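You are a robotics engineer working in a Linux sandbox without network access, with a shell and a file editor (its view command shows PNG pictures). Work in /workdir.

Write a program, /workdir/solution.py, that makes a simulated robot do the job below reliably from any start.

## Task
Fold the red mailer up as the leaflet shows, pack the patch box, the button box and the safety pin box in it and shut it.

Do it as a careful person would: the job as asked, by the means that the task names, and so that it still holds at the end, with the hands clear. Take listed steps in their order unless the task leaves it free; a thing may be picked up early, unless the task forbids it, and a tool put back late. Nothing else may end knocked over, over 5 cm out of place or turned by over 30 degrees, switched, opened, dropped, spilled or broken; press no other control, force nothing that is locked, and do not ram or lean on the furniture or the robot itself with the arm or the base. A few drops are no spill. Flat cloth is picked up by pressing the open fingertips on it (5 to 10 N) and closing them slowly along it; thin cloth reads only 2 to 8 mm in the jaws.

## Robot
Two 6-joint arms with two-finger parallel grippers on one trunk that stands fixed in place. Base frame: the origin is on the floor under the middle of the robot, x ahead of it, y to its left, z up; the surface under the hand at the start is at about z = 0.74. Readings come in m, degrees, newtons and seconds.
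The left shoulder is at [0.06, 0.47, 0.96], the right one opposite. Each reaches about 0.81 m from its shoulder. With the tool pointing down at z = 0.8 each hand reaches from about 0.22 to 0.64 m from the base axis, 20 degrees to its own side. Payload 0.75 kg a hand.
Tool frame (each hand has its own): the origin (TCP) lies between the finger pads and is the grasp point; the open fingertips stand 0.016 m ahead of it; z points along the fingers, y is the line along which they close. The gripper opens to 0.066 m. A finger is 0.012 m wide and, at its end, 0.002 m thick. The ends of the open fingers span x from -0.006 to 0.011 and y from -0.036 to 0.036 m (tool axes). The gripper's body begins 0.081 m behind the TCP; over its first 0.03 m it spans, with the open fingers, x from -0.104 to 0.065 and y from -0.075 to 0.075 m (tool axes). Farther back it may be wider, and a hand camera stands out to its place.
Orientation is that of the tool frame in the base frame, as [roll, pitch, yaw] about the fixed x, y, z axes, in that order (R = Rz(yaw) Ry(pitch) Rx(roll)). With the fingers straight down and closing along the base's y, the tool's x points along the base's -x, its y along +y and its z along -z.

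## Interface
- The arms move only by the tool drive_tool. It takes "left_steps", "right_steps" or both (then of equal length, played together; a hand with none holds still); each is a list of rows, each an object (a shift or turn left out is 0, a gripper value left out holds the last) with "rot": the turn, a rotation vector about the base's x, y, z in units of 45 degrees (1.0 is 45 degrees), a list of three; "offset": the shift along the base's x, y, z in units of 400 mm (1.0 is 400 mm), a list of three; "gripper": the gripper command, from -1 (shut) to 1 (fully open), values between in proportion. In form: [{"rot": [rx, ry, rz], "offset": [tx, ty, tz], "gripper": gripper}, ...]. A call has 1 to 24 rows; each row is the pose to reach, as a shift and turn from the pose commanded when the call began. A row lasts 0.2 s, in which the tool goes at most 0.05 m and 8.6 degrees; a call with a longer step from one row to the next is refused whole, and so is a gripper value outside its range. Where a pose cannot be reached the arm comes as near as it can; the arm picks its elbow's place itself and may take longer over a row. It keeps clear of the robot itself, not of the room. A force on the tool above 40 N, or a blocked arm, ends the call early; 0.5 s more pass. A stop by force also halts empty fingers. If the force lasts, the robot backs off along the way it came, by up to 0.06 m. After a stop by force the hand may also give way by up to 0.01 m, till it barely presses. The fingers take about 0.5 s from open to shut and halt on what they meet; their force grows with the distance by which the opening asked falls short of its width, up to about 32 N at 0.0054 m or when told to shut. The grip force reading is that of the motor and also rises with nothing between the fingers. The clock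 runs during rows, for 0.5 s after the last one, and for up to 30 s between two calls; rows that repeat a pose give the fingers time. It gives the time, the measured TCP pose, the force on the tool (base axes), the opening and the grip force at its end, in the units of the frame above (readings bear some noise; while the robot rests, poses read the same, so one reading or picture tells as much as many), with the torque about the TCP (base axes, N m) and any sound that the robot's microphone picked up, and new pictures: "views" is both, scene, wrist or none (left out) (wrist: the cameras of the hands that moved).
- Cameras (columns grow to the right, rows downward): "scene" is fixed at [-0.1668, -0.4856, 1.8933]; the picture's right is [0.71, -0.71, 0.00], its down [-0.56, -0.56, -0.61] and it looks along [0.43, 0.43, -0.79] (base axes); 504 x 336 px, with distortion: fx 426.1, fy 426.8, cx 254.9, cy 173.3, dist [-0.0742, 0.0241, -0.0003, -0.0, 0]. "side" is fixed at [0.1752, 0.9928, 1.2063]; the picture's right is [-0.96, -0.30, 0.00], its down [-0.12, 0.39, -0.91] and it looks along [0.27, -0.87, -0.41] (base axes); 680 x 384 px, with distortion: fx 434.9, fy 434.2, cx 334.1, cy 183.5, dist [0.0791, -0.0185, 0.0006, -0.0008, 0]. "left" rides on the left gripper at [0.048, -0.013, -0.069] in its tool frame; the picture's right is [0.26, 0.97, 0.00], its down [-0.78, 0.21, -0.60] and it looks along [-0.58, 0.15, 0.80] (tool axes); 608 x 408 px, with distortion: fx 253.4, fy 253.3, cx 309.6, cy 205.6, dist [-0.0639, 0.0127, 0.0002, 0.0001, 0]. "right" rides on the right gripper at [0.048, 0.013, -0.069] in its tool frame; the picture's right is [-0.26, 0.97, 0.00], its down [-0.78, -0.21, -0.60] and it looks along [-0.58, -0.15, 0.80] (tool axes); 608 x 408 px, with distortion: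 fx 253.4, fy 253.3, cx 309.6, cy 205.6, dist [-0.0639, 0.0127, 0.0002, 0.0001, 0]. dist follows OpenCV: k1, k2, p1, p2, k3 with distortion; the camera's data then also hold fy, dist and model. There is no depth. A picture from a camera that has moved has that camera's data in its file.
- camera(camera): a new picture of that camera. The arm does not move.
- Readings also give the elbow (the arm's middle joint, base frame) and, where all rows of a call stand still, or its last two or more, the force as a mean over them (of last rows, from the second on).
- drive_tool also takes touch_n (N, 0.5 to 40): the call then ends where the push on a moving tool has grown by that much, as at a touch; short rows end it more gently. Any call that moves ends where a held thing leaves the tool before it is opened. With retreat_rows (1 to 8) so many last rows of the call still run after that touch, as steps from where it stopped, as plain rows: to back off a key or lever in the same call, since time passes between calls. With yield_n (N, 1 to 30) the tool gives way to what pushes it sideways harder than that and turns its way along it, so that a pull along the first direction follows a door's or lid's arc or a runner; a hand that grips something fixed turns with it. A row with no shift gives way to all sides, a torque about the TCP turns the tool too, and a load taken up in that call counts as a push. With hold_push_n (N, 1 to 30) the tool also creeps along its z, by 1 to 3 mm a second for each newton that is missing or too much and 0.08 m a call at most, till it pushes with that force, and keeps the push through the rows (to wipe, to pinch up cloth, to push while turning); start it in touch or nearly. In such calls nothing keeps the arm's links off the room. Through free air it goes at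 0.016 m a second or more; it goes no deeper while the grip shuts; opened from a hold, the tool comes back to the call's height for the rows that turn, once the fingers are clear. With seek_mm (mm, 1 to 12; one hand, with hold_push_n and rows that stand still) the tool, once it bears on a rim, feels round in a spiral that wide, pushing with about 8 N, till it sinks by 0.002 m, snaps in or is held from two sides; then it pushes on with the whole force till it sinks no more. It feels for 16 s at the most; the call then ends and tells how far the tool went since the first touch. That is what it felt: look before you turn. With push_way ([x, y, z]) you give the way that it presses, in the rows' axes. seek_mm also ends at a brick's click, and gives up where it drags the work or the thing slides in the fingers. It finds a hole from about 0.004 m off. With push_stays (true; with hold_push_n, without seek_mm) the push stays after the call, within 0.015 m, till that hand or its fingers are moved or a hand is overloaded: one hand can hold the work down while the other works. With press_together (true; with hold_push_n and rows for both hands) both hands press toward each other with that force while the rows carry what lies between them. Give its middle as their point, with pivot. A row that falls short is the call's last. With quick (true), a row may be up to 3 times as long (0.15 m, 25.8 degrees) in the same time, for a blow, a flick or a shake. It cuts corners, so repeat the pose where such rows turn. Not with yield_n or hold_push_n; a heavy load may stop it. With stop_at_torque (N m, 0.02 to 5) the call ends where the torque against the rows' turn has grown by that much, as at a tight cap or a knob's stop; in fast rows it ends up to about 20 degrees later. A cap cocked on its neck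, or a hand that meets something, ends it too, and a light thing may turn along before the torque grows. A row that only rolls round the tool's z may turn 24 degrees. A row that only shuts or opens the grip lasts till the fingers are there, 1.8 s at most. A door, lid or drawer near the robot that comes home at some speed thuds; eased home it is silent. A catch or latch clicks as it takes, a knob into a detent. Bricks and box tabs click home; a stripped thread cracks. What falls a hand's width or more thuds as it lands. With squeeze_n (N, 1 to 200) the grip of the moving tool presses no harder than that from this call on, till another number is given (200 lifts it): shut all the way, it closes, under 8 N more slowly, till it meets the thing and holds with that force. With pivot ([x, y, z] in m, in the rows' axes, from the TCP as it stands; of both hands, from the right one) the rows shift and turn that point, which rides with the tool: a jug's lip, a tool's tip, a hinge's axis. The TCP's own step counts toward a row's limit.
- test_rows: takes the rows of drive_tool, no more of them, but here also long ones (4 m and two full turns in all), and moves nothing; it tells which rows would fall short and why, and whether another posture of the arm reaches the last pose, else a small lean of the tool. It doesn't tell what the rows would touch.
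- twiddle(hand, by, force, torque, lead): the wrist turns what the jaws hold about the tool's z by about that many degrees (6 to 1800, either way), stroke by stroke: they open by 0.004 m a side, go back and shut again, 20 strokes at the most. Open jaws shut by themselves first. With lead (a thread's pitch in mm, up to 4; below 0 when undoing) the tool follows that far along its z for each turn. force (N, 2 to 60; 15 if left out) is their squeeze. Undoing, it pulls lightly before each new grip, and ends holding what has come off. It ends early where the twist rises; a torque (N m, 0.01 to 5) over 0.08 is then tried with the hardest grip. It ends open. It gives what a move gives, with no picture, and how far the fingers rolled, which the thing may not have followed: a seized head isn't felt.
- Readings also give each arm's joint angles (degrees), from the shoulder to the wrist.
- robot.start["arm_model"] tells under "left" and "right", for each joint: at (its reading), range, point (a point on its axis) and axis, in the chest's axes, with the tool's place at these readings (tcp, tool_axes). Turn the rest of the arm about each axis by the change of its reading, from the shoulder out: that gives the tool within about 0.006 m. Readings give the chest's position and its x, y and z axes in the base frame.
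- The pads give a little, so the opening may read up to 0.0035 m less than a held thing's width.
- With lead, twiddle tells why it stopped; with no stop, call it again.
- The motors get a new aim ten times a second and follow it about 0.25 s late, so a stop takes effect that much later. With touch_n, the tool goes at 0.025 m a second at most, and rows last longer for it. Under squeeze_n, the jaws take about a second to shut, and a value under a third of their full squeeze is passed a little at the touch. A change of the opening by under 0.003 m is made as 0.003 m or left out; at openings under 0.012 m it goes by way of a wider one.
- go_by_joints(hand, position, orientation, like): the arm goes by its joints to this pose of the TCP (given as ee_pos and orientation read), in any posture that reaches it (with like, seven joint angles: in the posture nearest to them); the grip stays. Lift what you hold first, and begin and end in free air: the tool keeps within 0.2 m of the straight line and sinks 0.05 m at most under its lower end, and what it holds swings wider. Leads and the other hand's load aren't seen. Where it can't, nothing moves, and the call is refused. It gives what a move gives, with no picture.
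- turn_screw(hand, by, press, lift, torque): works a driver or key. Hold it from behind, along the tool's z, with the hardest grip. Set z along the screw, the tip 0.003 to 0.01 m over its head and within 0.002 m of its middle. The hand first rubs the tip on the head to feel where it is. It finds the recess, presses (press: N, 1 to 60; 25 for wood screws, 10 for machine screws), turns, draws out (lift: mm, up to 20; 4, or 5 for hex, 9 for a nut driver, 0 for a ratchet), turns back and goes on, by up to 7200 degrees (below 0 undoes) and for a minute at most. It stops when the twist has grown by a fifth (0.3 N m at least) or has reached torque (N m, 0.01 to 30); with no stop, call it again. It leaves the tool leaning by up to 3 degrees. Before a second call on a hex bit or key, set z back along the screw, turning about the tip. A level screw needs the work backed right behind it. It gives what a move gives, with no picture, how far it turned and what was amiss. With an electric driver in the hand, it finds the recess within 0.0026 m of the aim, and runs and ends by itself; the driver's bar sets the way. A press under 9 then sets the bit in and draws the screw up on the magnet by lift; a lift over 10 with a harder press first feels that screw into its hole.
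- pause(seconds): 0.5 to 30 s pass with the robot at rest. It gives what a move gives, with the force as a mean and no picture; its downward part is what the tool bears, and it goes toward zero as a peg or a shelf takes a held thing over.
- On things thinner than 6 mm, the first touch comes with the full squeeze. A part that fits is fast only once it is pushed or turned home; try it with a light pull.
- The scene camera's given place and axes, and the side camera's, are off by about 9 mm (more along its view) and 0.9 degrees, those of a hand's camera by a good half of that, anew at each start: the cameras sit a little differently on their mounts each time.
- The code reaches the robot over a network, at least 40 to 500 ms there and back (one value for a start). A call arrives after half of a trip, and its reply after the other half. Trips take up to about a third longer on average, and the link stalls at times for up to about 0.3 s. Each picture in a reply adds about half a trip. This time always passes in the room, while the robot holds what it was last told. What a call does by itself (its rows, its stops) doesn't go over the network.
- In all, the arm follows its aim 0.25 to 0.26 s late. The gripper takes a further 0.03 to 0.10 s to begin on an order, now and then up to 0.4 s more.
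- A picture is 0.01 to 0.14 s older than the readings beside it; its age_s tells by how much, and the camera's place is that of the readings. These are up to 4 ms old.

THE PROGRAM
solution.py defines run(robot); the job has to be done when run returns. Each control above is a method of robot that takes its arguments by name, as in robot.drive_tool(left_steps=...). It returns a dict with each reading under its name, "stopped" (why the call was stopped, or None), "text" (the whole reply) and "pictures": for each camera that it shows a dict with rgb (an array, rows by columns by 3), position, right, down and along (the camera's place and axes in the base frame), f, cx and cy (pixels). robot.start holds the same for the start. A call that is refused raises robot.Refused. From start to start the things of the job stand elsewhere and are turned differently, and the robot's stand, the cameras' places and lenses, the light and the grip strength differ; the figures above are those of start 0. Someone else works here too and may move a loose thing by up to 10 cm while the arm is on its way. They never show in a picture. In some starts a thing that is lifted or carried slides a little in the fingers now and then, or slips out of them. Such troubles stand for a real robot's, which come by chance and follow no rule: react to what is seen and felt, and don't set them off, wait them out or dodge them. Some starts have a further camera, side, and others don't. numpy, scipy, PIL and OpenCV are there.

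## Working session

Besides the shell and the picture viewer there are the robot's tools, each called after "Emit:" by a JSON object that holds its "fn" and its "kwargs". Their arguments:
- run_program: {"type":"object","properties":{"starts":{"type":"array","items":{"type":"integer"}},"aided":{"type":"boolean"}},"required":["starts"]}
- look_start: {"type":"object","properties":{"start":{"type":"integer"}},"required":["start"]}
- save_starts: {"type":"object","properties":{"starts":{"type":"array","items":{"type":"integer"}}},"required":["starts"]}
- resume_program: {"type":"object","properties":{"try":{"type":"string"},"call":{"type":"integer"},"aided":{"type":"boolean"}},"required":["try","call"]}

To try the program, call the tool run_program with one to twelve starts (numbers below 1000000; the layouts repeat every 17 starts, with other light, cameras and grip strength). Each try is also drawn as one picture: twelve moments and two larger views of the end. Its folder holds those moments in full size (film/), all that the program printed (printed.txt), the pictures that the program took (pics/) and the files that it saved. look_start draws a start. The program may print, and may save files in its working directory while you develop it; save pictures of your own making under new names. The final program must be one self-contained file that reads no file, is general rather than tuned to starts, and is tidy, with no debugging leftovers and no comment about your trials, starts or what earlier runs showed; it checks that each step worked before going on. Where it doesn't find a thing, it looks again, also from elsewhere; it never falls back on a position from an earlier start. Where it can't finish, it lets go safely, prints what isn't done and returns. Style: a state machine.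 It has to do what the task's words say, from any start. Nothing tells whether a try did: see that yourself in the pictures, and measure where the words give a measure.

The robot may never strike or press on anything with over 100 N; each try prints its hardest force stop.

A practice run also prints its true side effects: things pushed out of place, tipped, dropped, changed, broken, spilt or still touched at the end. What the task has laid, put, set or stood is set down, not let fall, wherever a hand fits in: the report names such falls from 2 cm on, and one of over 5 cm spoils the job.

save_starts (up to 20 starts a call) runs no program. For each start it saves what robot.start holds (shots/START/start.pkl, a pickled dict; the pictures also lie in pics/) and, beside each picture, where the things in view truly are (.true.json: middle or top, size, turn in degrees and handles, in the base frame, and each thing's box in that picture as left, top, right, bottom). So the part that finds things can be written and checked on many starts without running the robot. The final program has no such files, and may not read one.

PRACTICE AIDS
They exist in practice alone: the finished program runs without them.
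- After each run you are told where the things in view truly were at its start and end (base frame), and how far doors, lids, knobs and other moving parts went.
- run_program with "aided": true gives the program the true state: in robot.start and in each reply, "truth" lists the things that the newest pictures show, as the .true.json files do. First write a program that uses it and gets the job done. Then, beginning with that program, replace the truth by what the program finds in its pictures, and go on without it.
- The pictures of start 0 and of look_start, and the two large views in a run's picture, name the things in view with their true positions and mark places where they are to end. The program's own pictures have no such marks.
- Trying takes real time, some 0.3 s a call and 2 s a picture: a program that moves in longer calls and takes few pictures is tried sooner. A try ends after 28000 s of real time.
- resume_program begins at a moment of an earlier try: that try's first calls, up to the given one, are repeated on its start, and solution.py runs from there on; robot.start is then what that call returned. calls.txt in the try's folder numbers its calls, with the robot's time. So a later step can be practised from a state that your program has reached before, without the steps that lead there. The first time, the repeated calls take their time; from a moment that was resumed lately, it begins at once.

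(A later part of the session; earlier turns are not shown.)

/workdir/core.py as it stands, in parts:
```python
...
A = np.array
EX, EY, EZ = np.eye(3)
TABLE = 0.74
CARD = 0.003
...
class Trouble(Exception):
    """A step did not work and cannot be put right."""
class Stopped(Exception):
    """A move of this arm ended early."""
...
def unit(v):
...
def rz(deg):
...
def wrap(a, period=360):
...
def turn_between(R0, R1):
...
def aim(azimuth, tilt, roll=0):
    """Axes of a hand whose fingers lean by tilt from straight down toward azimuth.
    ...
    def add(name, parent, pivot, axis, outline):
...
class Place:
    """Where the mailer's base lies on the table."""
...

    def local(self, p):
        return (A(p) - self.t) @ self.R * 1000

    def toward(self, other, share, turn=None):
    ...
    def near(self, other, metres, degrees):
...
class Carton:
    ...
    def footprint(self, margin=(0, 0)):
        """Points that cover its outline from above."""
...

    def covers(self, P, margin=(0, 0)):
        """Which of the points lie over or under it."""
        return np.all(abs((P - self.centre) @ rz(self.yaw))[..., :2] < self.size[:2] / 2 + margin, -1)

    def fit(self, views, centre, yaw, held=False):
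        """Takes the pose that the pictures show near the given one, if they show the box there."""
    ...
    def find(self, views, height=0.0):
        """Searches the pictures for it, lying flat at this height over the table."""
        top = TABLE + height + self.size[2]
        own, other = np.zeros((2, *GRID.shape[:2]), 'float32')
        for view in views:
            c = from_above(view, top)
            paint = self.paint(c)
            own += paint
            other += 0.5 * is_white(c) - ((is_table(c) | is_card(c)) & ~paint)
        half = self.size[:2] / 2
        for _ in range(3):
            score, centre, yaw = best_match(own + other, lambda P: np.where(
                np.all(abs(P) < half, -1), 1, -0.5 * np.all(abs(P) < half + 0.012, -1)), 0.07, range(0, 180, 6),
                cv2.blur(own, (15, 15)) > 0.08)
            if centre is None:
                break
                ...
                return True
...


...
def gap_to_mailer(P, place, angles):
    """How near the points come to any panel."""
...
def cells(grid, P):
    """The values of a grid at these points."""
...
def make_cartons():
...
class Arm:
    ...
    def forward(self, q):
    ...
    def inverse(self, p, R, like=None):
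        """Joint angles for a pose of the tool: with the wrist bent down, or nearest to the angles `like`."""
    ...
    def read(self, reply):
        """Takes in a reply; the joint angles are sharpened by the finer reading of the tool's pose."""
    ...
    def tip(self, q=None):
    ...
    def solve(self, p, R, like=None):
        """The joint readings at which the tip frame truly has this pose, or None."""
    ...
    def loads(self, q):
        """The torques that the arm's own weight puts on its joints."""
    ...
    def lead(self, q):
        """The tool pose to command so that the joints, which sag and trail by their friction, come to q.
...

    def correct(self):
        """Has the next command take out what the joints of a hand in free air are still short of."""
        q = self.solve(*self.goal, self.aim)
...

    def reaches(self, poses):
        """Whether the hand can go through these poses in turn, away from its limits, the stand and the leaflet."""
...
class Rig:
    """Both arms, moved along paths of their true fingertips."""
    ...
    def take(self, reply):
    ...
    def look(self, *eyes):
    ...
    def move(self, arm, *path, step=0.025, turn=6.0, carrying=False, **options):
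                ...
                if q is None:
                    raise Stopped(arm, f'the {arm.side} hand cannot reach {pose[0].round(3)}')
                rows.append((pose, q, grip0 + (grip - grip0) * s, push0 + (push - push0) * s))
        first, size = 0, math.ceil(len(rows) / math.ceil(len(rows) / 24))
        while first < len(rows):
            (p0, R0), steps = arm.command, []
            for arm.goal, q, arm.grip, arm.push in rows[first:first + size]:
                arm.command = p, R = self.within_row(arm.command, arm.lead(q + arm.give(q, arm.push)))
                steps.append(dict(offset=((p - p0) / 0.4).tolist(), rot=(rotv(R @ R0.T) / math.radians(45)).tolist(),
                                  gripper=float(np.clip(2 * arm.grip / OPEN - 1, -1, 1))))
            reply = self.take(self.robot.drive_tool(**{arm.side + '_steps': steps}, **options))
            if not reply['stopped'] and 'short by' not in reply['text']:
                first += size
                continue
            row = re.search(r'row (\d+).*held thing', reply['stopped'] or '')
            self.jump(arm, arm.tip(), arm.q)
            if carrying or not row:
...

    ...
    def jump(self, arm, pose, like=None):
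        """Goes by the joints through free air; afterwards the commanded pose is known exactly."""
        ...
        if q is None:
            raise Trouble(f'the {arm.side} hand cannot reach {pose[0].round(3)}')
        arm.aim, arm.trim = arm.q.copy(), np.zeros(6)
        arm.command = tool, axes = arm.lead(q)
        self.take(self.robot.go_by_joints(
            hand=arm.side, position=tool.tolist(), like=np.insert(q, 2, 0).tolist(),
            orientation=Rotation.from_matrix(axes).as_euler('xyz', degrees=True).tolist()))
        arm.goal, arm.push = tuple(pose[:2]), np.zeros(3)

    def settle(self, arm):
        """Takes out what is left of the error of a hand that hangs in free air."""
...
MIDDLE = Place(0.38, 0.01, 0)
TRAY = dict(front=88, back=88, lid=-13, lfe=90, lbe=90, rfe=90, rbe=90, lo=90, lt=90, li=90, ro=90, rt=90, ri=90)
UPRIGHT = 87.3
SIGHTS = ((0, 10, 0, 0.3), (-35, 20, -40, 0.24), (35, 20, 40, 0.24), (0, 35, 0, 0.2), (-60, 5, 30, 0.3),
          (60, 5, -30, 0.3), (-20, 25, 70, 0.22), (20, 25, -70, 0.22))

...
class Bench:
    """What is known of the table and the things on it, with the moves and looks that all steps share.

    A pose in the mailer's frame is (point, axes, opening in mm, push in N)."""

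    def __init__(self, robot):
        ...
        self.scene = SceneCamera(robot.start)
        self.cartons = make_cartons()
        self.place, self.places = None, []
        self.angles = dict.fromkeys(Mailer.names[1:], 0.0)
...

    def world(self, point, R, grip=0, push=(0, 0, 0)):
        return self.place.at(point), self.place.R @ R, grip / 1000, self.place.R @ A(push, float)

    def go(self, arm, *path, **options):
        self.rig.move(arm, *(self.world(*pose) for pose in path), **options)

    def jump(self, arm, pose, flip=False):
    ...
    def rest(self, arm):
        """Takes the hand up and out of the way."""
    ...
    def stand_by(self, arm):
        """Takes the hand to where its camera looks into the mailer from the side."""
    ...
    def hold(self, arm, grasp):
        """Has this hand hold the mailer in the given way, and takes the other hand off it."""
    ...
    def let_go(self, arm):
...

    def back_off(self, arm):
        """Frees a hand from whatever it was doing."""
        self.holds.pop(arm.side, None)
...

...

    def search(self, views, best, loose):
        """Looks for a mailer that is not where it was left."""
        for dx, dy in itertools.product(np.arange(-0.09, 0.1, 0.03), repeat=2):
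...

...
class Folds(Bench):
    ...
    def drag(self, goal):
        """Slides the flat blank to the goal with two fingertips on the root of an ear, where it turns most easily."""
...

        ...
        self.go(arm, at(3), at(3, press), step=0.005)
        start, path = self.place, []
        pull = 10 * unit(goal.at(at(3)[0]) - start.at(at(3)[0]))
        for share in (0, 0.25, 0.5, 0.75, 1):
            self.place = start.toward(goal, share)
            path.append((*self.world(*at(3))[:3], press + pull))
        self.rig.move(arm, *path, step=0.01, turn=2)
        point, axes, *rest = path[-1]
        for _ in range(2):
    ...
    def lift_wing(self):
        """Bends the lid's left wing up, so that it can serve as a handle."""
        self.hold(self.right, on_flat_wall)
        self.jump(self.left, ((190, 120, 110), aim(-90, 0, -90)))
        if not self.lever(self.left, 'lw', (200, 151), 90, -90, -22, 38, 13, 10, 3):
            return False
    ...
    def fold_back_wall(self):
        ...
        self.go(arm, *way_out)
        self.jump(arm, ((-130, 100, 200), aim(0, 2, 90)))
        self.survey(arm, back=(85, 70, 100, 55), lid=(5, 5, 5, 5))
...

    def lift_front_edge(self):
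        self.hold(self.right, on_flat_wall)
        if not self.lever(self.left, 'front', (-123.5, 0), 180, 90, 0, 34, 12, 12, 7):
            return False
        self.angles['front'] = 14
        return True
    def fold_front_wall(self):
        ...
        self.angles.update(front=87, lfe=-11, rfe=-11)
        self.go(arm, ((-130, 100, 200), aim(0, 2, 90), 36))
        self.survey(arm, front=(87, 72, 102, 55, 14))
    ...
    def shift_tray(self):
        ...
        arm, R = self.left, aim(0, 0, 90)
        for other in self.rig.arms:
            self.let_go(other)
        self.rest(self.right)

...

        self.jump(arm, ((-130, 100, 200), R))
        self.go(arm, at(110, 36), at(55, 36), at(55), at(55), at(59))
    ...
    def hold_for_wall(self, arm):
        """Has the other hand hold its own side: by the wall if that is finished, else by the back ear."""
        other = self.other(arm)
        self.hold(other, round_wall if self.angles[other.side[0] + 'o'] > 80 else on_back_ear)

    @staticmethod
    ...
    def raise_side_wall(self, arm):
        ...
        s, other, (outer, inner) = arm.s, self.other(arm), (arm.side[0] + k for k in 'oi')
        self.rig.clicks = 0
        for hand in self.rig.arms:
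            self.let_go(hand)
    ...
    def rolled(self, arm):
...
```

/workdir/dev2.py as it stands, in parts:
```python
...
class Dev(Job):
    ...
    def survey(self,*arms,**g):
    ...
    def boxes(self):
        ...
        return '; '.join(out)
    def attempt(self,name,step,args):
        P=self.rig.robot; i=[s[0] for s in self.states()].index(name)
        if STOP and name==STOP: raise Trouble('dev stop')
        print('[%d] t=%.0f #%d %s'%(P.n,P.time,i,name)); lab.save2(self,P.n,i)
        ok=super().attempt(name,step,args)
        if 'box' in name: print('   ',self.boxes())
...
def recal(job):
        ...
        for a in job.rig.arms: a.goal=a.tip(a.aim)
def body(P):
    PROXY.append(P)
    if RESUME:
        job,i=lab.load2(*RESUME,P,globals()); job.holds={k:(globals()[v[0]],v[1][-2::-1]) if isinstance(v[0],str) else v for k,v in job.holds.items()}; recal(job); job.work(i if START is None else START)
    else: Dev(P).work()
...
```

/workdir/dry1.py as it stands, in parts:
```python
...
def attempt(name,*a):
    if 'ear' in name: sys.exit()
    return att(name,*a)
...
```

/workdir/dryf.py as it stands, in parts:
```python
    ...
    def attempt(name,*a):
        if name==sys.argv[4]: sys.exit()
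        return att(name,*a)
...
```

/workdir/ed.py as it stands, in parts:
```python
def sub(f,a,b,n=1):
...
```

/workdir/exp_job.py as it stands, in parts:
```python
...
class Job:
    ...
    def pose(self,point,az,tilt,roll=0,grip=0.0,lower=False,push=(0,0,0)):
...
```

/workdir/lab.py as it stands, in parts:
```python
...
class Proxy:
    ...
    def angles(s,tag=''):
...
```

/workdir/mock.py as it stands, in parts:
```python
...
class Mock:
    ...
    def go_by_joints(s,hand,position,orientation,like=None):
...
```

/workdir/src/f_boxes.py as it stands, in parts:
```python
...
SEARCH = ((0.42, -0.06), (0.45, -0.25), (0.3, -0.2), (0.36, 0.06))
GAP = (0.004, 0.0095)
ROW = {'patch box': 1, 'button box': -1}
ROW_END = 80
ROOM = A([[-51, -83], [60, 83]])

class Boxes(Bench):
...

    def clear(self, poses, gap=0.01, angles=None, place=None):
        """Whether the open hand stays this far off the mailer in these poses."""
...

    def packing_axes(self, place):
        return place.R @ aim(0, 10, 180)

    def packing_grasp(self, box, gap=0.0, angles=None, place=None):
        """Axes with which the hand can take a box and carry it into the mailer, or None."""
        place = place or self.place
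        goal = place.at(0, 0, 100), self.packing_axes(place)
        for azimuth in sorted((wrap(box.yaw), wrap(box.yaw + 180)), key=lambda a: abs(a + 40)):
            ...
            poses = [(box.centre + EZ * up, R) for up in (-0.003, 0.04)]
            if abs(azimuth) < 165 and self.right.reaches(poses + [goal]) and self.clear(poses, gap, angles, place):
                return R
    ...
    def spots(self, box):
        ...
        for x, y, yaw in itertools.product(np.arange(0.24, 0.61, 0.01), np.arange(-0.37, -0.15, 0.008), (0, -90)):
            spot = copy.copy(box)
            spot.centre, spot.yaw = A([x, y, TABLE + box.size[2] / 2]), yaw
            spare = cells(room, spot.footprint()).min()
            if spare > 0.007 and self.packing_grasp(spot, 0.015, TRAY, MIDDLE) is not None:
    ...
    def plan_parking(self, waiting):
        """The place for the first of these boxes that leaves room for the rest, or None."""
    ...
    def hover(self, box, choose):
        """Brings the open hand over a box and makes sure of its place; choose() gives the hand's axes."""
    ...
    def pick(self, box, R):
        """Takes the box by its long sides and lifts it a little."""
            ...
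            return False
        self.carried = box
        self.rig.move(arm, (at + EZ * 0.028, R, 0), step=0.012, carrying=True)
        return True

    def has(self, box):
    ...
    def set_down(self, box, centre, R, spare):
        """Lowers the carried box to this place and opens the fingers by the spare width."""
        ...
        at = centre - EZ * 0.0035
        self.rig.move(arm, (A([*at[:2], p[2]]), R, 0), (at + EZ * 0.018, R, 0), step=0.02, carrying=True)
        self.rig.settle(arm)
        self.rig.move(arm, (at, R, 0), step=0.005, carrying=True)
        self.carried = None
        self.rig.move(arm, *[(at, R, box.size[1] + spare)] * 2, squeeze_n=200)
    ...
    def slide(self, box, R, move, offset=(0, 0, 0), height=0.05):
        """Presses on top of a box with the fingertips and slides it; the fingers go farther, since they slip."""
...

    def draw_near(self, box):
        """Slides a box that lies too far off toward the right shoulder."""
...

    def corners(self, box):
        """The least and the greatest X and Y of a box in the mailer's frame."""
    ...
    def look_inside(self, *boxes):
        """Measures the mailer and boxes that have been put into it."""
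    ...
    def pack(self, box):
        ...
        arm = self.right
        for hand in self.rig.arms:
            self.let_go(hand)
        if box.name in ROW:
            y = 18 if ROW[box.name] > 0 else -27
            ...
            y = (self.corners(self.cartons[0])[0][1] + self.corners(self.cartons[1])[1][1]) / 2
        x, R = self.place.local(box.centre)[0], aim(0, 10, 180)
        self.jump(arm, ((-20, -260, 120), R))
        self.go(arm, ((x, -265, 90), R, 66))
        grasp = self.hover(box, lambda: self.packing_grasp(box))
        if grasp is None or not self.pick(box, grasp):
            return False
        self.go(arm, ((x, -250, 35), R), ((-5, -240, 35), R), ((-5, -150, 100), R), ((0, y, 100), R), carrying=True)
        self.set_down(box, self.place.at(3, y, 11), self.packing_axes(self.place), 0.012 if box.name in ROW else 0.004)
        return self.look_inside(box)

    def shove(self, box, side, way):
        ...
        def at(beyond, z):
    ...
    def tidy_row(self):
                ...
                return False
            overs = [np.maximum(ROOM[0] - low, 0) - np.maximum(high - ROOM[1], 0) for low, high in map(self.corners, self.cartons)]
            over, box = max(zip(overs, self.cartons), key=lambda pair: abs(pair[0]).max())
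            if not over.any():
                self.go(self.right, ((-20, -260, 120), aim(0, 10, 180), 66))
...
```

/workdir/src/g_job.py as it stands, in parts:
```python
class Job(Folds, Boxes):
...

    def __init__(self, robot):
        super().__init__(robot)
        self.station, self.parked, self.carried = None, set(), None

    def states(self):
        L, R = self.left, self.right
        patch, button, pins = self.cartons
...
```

```bash
cd /workdir && python3 - <<'EOF'
from ed import sub
# geometry: poses in the mailer's frame
sub('a_','''    def local(self, p):
''','''    def pose(self, point, R, grip=0, push=(0, 0, 0)):
        """Takes (point, axes, opening in mm, push in N) from the mailer's frame to the robot's."""
        return self.at(point), self.R @ R, grip / 1000, self.R @ A(push, float)

    def local(self, p):
''')
sub('d_','''    def world(self, point, R, grip=0, push=(0, 0, 0)):
        return self.place.at(point), self.place.R @ R, grip / 1000, self.place.R @ A(push, float)

''','')
sub('d_','self.world(','self.place.pose(',0)
sub('d_','''the moves and looks that all steps share.

    A pose in the mailer's frame is (point, axes, opening in mm, push in N)."""''','''the moves and looks that all steps share."""''')
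sub('e_','''        start, path = self.place, []
        pull = 10 * unit(goal.at(at(3)[0]) - start.at(at(3)[0]))
        for share in (0, 0.25, 0.5, 0.75, 1):
            self.place = start.toward(goal, share)
            path.append((*self.world(*at(3))[:3], press + pull))
        self.rig.move(arm, *path, step=0.01, turn=2)
''','''        pull = 10 * unit(goal.at(at(3)[0]) - self.place.at(at(3)[0]))
        path = [(*self.place.toward(goal, share).pose(*at(3))[:3], press + pull) for share in (0, 0.25, 0.5, 0.75, 1)]
        self.rig.move(arm, *path, step=0.01, turn=2)
        self.place = goal
''')
sub('e_','''            start, path = self.place, []
            turned = Place(MIDDLE.x, start.y - 0.1 * (start.y - MIDDLE.y), 0.15 * start.yaw)
            for self.place in (start.toward(turned, 0.5), turned, turned.toward(MIDDLE, 0.5, 1), MIDDLE):
                path.append(self.world(*at(59)))
            self.rig.move(arm, *path, step=0.012, turn=3)
''','''            turned = Place(MIDDLE.x, 0.9 * self.place.y + 0.1 * MIDDLE.y, 0.15 * self.place.yaw)
            way = self.place.toward(turned, 0.5), turned, turned.toward(MIDDLE, 0.5, 1), MIDDLE
            self.rig.move(arm, *(place.pose(*at(59)) for place in way), step=0.012, turn=3)
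            self.place = MIDDLE
''')
# rig: stops and refusals
sub('c_','''            row = re.search(r'row (\\d+).*held thing', reply['stopped'] or '')
            self.jump(arm, arm.tip(), arm.q)
            if carrying or not row:
                raise Stopped(arm, reply['stopped'] or f'the {arm.side} hand fell short')
            first = min(first + int(row.group(1)), len(rows) - 1)
''','''            row = re.search(r'row (\\d+).*held thing', reply['stopped'] or '')
            if carrying or not row:
                arm.halt()
                raise Stopped(arm, reply['stopped'] or f'the {arm.side} hand fell short')
            self.jump(arm, arm.tip(), arm.q)
            first = min(first + int(row.group(1)), len(rows) - 1)
''')
sub('c_','''            raise Trouble(f'the {arm.side} hand cannot reach {pose[0].round(3)}')
        arm.aim, arm.trim = arm.q.copy(), np.zeros(6)
        arm.command = tool, axes = arm.lead(q)
        self.take(self.robot.go_by_joints(
            hand=arm.side, position=tool.tolist(), like=np.insert(q, 2, 0).tolist(),
            orientation=Rotation.from_matrix(axes).as_euler('xyz', degrees=True).tolist()))
        arm.goal, arm.push = tuple(pose[:2]), np.zeros(3)
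''','''            raise Stopped(arm, f'the {arm.side} hand cannot reach {pose[0].round(3)}')
        arm.aim, arm.trim = arm.q.copy(), np.zeros(6)
        tool, axes = arm.lead(q)
        try:
            reply = self.take(self.robot.go_by_joints(
                hand=arm.side, position=tool.tolist(), like=np.insert(q, 2, 0).tolist(),
                orientation=Rotation.from_matrix(axes).as_euler('xyz', degrees=True).tolist()))
        except self.robot.Refused as refusal:
            arm.aim = arm.q.copy()
            raise Stopped(arm, str(refusal)) from refusal
        if reply['stopped']:
            arm.halt()
            raise Stopped(arm, reply['stopped'])
        arm.command, arm.goal, arm.push = (tool, axes), tuple(pose[:2]), np.zeros(3)
''')
sub('c_','''    def correct(self):
''','''    def halt(self):
        """Notes that the robot has stopped this arm and now commands it to where it is."""
        self.command, self.goal, self.aim = self.forward(self.q), self.tip(), self.q.copy()
        self.push, self.trim = np.zeros(3), np.zeros(6)

    def correct(self):
''')
sub('c_','''        for _ in range(3):
            p, R = arm.tip()
            if np.linalg.norm(p - arm.goal[0]) < 0.001 and turn_between(R, arm.goal[1]) < 1.2:
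''','''        for allowed in (0.001, 0.001, 0.0012, 0.0015, 0.002, 0.0025):
            p, R = arm.tip()
            if np.linalg.norm(p - arm.goal[0]) < allowed and turn_between(R, arm.goal[1]) < 1.2:
''')
# bench
sub('d_','''    def back_off(self, arm):
''','''    def hands_off(self):
        for arm in self.rig.arms:
            self.let_go(arm)

    def back_off(self, arm):
''')
sub('d_','''    def search(self, views, best, loose):
''','''    def review(self, creases):
        """After a failure, measures the mailer afresh, taking nothing for granted about these creases."""
        self.hands_off()
        if self.place.near(MIDDLE, 0.08, 20):
            arms = self.rig.arms
            for arm in arms:
                self.stand_by(arm)
        else:
            arms = [self.left]
            self.rest(self.right)
            self.jump(self.left, FRONT_VIEW)
        self.survey(*arms)
        for crease in creases:
            self.survey(*arms, **{crease: (self.angles[crease], *range(0, 110, 18))})

    def search(self, views, best, loose):
''')
sub('d_','''UPRIGHT = 87.3
''','''UPRIGHT = 87.3
FRONT_VIEW = (-130, 100, 200), aim(0, 2, 90)
''')
sub('e_',"self.jump(arm, ((-130, 100, 200), aim(0, 2, 90)))","self.jump(arm, FRONT_VIEW)")
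sub('e_',"self.go(arm, ((-130, 100, 200), aim(0, 2, 90), 36))","self.go(arm, (*FRONT_VIEW, 36))")
sub('e_',"self.jump(arm, ((-130, 100, 200), R))","self.jump(arm, FRONT_VIEW)")
sub('e_','''        for other in self.rig.arms:
            self.let_go(other)
''','''        self.hands_off()
''')
sub('e_','''        for hand in self.rig.arms:
            self.let_go(hand)
''','''        self.hands_off()
''')
sub('e_','''serve as a handle."""
''','''serve as a handle."""
        if self.angles['back'] > 20:
            return True
''')
sub('e_','''    def lift_front_edge(self):
''','''    def lift_front_edge(self):
        """Bends the front wall up by its notch, till a finger fits under it."""
        if self.angles['front'] > 20:
            return True
''')
sub('e_','''        """Has the other hand hold its own side: by the wall if that is finished, else by the back ear."""
        other = self.other(arm)
        self.hold(other, round_wall if self.angles[other.side[0] + 'o'] > 80 else on_back_ear)
''','''        """Has the other hand hold its own side, so that front and back wall are upright and the side wall can pass."""
        other = self.other(arm)
        if self.rolled(other):
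            self.hold(other, round_wall)
        elif other.side not in self.holds:
            for tries_left in (2, 1, 0):
                if abs(self.angles['front'] - UPRIGHT) > 3:
                    self.hold(other, on_front_wall)
                self.hold(other, on_back_ear)
                self.survey(arm, back=(UPRIGHT,), front=(UPRIGHT,))
                if not tries_left or max(abs(self.angles[wall] - UPRIGHT) for wall in ('front', 'back')) < 3:
                    break
                self.let_go(other)
                self.survey(arm, other)
''')
sub('e_','''        self.rig.clicks = 0
''','''        if self.angles[outer] > 30:
            return True
        self.rig.clicks = 0
''')
# boxes
sub('b2','''    def covers(self, P, margin=(0, 0)):
''','''    def moved(self, centre, yaw):
        other = copy.copy(self)
        other.centre, other.yaw = centre, yaw
        return other

    def covers(self, P, margin=(0, 0)):
''')
s=open('src/f_boxes.py').read()
s=s.replace('''            spot = copy.copy(box)
            spot.centre, spot.yaw = A([x, y, TABLE + box.size[2] / 2]), yaw
''','''            spot = box.moved(A([x, y, TABLE + box.size[2] / 2]), yaw)
''')
i=s.index('    def draw_near'); j=s.index('    def corners')
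s=s[:i]+'''    def has_room(self, box, margin=(0, 0)):
        """Whether a box, grown by this margin, keeps off the other boxes."""
        P = box.footprint(margin)
        return not any(other.covers(P).any() for other in self.cartons if other.name != box.name)

    def plan_slide(self, box, grasp):
        """The hand's axes and the shortest move for sliding a box to where grasp(box) finds a way to take it."""
        for length, way in itertools.product((0.03, 0.06, 0.09, 0.13), range(0, 360, 30)):
            move = rz(way) @ EX * length
            track = [box.moved(box.centre + move * share, box.yaw) for share in (0.3, 0.7, 1, 1.3)]
            P = np.vstack([spot.footprint() for spot in track]) * [1, 1, 0] + EZ * (TABLE + CARD / 2)
            if (cells(self.free, P).mean() < 0.9 or gap_to_mailer(P, self.place, self.angles) < 0
                    or not all(map(self.has_room, track)) or any(grasp(spot) is None for spot in track[1:])):
                continue
            for tilt, swing, roll in itertools.product((15, 30, 45), (180, 135, 225, 90, 270), (0, 180)):
                R = aim(way + swing, tilt, roll)
                poses = [(box.centre + shift, R) for shift in (EZ * 0.07, EZ * 0.01, EZ * 0.01 + 1.3 * move)]
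                if self.right.reaches(poses) and self.clear(poses, 0.004):
                    return R, move
        return None, None

    def fetch(self, box, grasp):
        """Picks a box up with the axes grasp(box), after sliding it to a better place if need be; gives those axes."""
        for _ in range(4):
            R = self.hover(box, lambda: grasp(box))
            if R is not None:
                return R if self.pick(box, R) else None
            if self.hover(box, lambda: self.plan_slide(box, grasp)[0]) is not None:
                self.slide(box, *self.plan_slide(box, grasp))
            elif grasp(box) is None:
                break
        raise Trouble(f'the {box.name} is out of reach')

    def park(self, box):
        """Sets a box aside, out of the way of the folding."""
        arm, waiting = self.right, [box] + [b for b in self.cartons if b is not box and b.name not in self.parked]
        spot = self.plan_parking(waiting)
        if spot is None:
            raise Trouble('there is no room to set the boxes aside')

        def ways(lying):
            """The axes with which the hand can take the box as it lies, and those with which it can set it down."""
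            for tilt, start, end in itertools.product((10, -10, 22, -22, -32), (lying.yaw, lying.yaw + 180),
                                                      (spot.yaw, spot.yaw + 180)):
                first, last = aim(start, tilt, 180), aim(end, tilt, 180)
                poses = [(lying.centre + EZ * 0.07, first), (lying.centre - EZ * 0.003, first), (spot.centre, last)]
                if abs(wrap(end - start)) < 150 and self.has_room(lying, FINGERS) and arm.reaches(poses):
                    return first, last
            return None, None

        if self.fetch(box, lambda lying: ways(lying)[0]) is None:
            return False
        if not self.has_room(spot, GAP):
            self.put_back()
            return False
        final = ways(box)[1]
        self.carry((spot.centre + EZ * 0.025, final))
        self.set_down(box, spot.centre, final, 0.012)
        self.parked.add(box.name)
        return box.fit(self.rig.look(arm), box.centre, box.yaw)

'''+s[j:]
s=s.replace("GAP = (0.004, 0.0095)\n","GAP, FINGERS = (0.004, 0.0095), (-0.015, 0.013)\n")
s=s.replace('''        self.carried = box
        self.rig.move(arm, (at + EZ * 0.028, R, 0), step=0.012, carrying=True)
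        return True
''','''        self.carried, self.trail = box, []
        self.carry((at + EZ * 0.028, R), step=0.012)
        return True

    def carry(self, *poses, **options):
        """Takes the carried box through these poses and remembers the way back."""
        for p, R, *_ in poses:
            self.trail.append(self.right.goal)
            self.rig.move(self.right, (p, R, 0), carrying=True, **options)

    def put_back(self):
        """Returns a box that is still in the hand to where it was picked up."""
        box, self.carried = self.carried, None
        if box and self.has(box):
            self.rig.move(self.right, *((*pose, 0) for pose in self.trail[::-1]), step=0.012)
            self.back_off(self.right)
''')
s=s.replace('''        self.rig.move(arm, (A([*at[:2], p[2]]), R, 0), (at + EZ * 0.018, R, 0), step=0.02, carrying=True)
        self.rig.settle(arm)
        self.rig.move(arm, (at, R, 0), step=0.005, carrying=True)
''','''        self.carry((A([*at[:2], p[2]]), R), (at + EZ * 0.018, R), step=0.02)
        self.rig.settle(arm)
        self.carry((at, R), step=0.005)
''')
s=s.replace('''        for hand in self.rig.arms:
            self.let_go(hand)
''','''        self.hands_off()
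        if box.name not in self.parked and self.look_inside(box) and self.packed(box):
            return True
''')
s=s.replace('''        x, R = self.place.local(box.centre)[0], aim(0, 10, 180)
        self.jump(arm, ((-20, -260, 120), R))
        self.go(arm, ((x, -265, 90), R, 66))
        grasp = self.hover(box, lambda: self.packing_grasp(box))
        if grasp is None or not self.pick(box, grasp):
            return False
        self.go(arm, ((x, -250, 35), R), ((-5, -240, 35), R), ((-5, -150, 100), R), ((0, y, 100), R), carrying=True)
        self.set_down(box, self.place.at(3, y, 11), self.packing_axes(self.place), 0.012 if box.name in ROW else 0.004)
        return self.look_inside(box)
''','''        self.jump(arm, ((-20, -260, 120), PACKING))
        self.go(arm, ((self.place.local(box.centre)[0], -265, 90), PACKING, 66))
        if self.fetch(box, self.packing_grasp) is None:
            return False
        self.parked.discard(box.name)
        way = (self.place.local(box.centre)[0], -250, 35), (-5, -240, 35), (-5, -150, 100), (0, y, 100)
        self.carry(*(self.place.pose(point, PACKING) for point in way))
        self.set_down(box, self.place.at(3, y, 11), self.place.R @ PACKING, 0.012 if box.name in ROW else 0.004)
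        return self.look_inside(box) and self.packed(box)

    def packed(self, box):
        return np.all(abs(self.place.local(box.centre)[:2]) < (55, 88))
''')
s=s.replace('''    def packing_axes(self, place):
        return place.R @ aim(0, 10, 180)

''','')
s=s.replace("self.packing_axes(place)","place.R @ PACKING").replace("aim(0, 10, 180)","PACKING")
s=s.replace("ROW_END = 80\n","PACKING = aim(0, 10, 180)\nROW_END = 80\n")
s=s.replace("return (x + 2, touch + side * beyond, z), PACKING, 0\n\n","return (x + 2, touch + side * beyond, z), rz(4 * side) @ PACKING, 0\n\n        self.hold(self.left, on_wall)\n")
s=s.replace("        self.go(self.right, ((-5, np.clip(self.place.local(boxes[0].centre)[1] / 2, -25, 20), 110), PACKING, 66))\n","        y = np.clip(self.place.local(boxes[0].centre)[1] / 2, -25, 20)\n        self.go(self.right, ((-5, y, 110), PACKING, 66))\n")
s=s.replace('''            overs = [np.maximum(ROOM[0] - low, 0) - np.maximum(high - ROOM[1], 0) for low, high in map(self.corners, self.cartons)]
''','''            overs = [np.maximum(ROOM[0] - low, 0) - np.maximum(high - ROOM[1], 0)
                     for low, high in map(self.corners, self.cartons)]
''')
s=s.replace('''    def clear(self, poses''','''    def __init__(self, robot):
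        super().__init__(robot)
        self.cartons = make_cartons()
        self.station, self.parked, self.carried, self.trail = None, set(), None, []

    def clear(self, poses''')
s=s.replace("if abs(azimuth) < 165 and self.right.reaches(poses + [goal]) and self.clear(poses, gap, angles, place):","if abs(azimuth) < 165 and self.right.reaches(poses + [goal]) and self.clear(poses, gap, angles, place):")
open('src/f_boxes.py','w').write(s)
sub('d_','''        self.cartons = make_cartons()
''','')
open('src/g_job.py','w').write('''State = collections.namedtuple('State', 'name step arguments creases fallback', defaults=((), None, None))


class Job(Folds, Boxes):
    """The state machine.

    When a state's step works, the next state follows. When it fails, the creases that it may have changed are
    measured again, and its fallback state follows, or else the same one."""

    def states(self):
        L, R = self.left, self.right
        patch, button, pins = self.cartons
        table = [State('find the blank', self.take_sights, [(8, 6)]), State('find the boxes', self.find_boxes)]
        table += [State(f'set the {box.name} aside', self.park, [box]) for box in (button, patch, pins)]
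        table += [State('slide the blank', self.bring_to_station, [], []),
                  State('measure the blank', self.take_sights, [(4, 8)]),
                  State('lift the wing', self.lift_wing, [], []),
                  State('fold the back wall', self.fold_back_wall, [], ['back', 'lid'], 'lift the wing'),
                  State('lift the front edge', self.lift_front_edge, [], []),
                  State('fold the front wall', self.fold_front_wall, [], ['front'], 'lift the front edge'),
                  State('shift the tray', self.shift_tray, [], [])]
        table += [State(f'fold the {arm.side} {wall} ear', self.fold_ear, [arm, wall], [arm.side[0] + wall[0] + 'e'])
                  for arm in (L, R) for wall in ('front', 'back')]
        table += [State('lean the lid back', self.lean_lid_back, [R], []),
                  State('right the front wall', self.right_front_wall, [R], [])]
        for arm in (R, L):
            wall, creases = f'the {arm.side} wall', [arm.side[0] + k for k in 'oti']
            table += [State('raise ' + wall, self.raise_side_wall, [arm], creases[:1]),
                      State('roll ' + wall, self.roll_side_wall, [arm], creases),
                      State('lock ' + wall, self.lock_side_wall, [arm], creases, 'roll ' + wall)]
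        table += [State('press the right wall home', self.lock_side_wall, [R], [])]
        for box in (patch, button):
            table += [State(f'pack the {box.name}', self.pack, [box], []),
                      State(f'stow the {box.name}', self.stow, [box], [])]
        table += [State(f'pack the {pins.name}', self.pack, [pins], []),
                  State('tidy the row of boxes', self.tidy_row, [], []),
                  State('fold the tuck flap', self.fold_tuck, [R], ['tuck']),
                  State('fold the right wing', self.fold_wing, [R], ['rw']),
                  State('fold the left wing', self.fold_wing, [L], ['lw']),
                  State('shut the lid', self.shut_lid, [L], ['lid', 'tuck'])]
        return table

    def bring_to_station(self):
        for _ in range(4):
            self.drag(self.station)
            if self.place.near(self.station, 0.01, 3.5):
                return True
        return False

    def attempt(self, state):
        """Runs the step of a state, and frees the hand if that is stopped."""
        try:
            return state.step(*state.arguments)
        except Stopped as stop:
            print(f'Stopped while trying to {state.name}: {stop}')
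            self.put_back()
            self.back_off(stop.arm)
            return False

    def work(self, index=0):
        table = self.states()
        names, failures = [state.name for state in table], collections.Counter()
        try:
            while index < len(table):
                state = table[index]
                if self.attempt(state):
                    index += 1
                    continue
                failures[state.name] += 1
                if failures[state.name] == 4:
                    raise Trouble(f'could not {state.name}')
                if state.creases is not None:
                    self.attempt(State('look at the mailer', self.review, [state.creases]))
                index = names.index(state.fallback or state.name)
        except (Trouble, Stopped) as trouble:
            print(f'Gave up: {trouble}. Not done: {", ".join(names[index:])}.')
        self.finish()

    def finish(self):
        """Lets go of everything and takes both hands away."""
        for step, arguments in ((self.put_back, []), (self.hands_off, []), (self.rest, [self.left]),
                                (self.rest, [self.right])):
            try:
                step(*arguments)
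            except Stopped as stop:
                print(f'Stopped while taking the hands away: {stop}')


def run(robot):
    Job(robot).work()
''')
sub('dev2.py','''    def attempt(self,name,step,args):
        P=self.rig.robot; i=[s[0] for s in self.states()].index(name)
''','''    def attempt(self,state):
        name=state.name; P=self.rig.robot
        if name=='look at the mailer': super().attempt(state); return
        i=[s[0] for s in self.states()].index(name)
''')
sub('dev2.py','ok=super().attempt(name,step,args)','ok=super().attempt(state)')
sub('dev2.py','def body(P):','''_settle=Rig.settle; SET=[]
def _s(self,arm):
    log=[]; mv=self.move
    def note(): log.append(dict(n=self.robot.n,side=arm.side,e=arm.tip()[0]-arm.goal[0],q=arm.q.copy(),aim=arm.solve(*arm.goal,arm.aim),way=arm.way.copy(),trim=arm.trim.copy(),cmd=arm.inverse(*arm.command,arm.q),load=arm.loads(arm.q)))
    self.move=lambda *a,**k:(mv(*a,**k),note()); note()
    try: _settle(self,arm)
    finally: del self.move
    SET.append(log); pickle.dump(SET,open('settle.pkl','wb'))
    if np.linalg.norm(log[-1]['e'])>.0025: print('   [%d] unsettled'%self.robot.n,log[-1]['e']*1e3)
Rig.settle=_s
def body(P):''')
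sub('dev2.py',"recal(job); job.work(","job.__dict__.setdefault('trail',[]); job.work(")
sub('dry.py','''    def attempt(self,name,step,args):
''','''    def attempt(self,state):
        name,step,args=state[:3]
''')
sub('dry.py','ok=super().attempt(name,step,args)','ok=super().attempt(state)')
sub('dryf.py','if name==sys.argv[4]','if name.name==sys.argv[4]')
sub('dry1.py',"'ear' in name","'ear' in name.name")
EOF
./mk.sh && python3 dry.py 0 2>&1 | tail -70
```

```text
find the boxes
   station 0.44 0.165 29
set the button box aside
    set the button box aside [ 510. -274.  748.] 0 True
set the patch box aside
    set the patch box aside [ 540. -202.  748.] 0 True
set the safety pin box aside
    set the safety pin box aside [ 500. -338.  748.] 0 True
slide the blank
      ~ drive L.f--stand=0 L.cam-stand=8
      ~ drive L.f--stand=0 L.rail-stand=7 L.cam-stand=7
measure the blank
lift the wing
fold the back wall
      ~ jump L.q6=2
      ~ drive L.d405-stand=12
      ~ drive L.q7=163
      ~ jump L.q6=2 L.q7=163
lift the front edge
      ~ drive L.motor:lid=6 L.motor:tuck=0 L.arm:tuck=3
fold the front wall
shift the tray
fold the left front ear
      ~ drive L.q7=163
      ~ drive L.rail:lfe=6 L.cam-table=10 L.cam:lo=7 L.cam:lt=7 L.cam:li=7 L.q7=163
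      ~ drive L.cam-table=11 L.cam:li=8
fold the left back ear
      ~ drive L.d405:lw=6
      ~ drive L.rail:lw=2 L.d405:lid=5 L.d405:lw=4 L.cam-table=11 L.cam:lo=8 L.cam:lt=8 L.q7=168
      ~ drive L.cam-table=12
fold the right front ear
      ~ drive L.rail:R.rail=6
      ~ drive R.q7=161
      ~ drive R.rail:rfe=6 R.cam-table=10 R.cam:ro=7 R.cam:rt=7 R.cam:ri=7 R.q7=161
      ~ drive R.cam-table=11 R.cam:ri=8
fold the right back ear
      ~ drive R.d405:rw=6
      ~ drive R.rail:rw=2 R.d405:lid=5 R.d405:rw=4 R.cam-table=11 R.cam:ro=8 R.cam:rt=8 R.q7=166
      ~ drive R.cam-table=12
lean the lid back
right the front wall
raise the right wall
      ~ drive L.motor:R.rail=4
roll the right wall
      ~ drive R.d405:lid=8 R.d405:rw=8
      ~ drive R.d405:lid=8 R.d405:rw=8
lock the right wall
raise the left wall
      ~ drive L.rail:R.motor=4
roll the left wall
      ~ drive L.d405:lid=8 L.d405:lw=8
      ~ drive L.d405:lid=8 L.d405:lw=8
lock the left wall
press the right wall home
pack the patch box
stow the patch box
      ~ drive L.f-:R.rail=-2
      ~ drive L.f-:R.rail=-3
pack the button box
stow the button box
pack the safety pin box
tidy the row of boxes
fold the tuck flap
fold the right wing
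      ~ drive R.rail:rw=0
fold the left wing
      ~ drive L.rail:lw=0
shut the lid
      ~ drive L.rail:lw=0
sim time 941 calls 368
```

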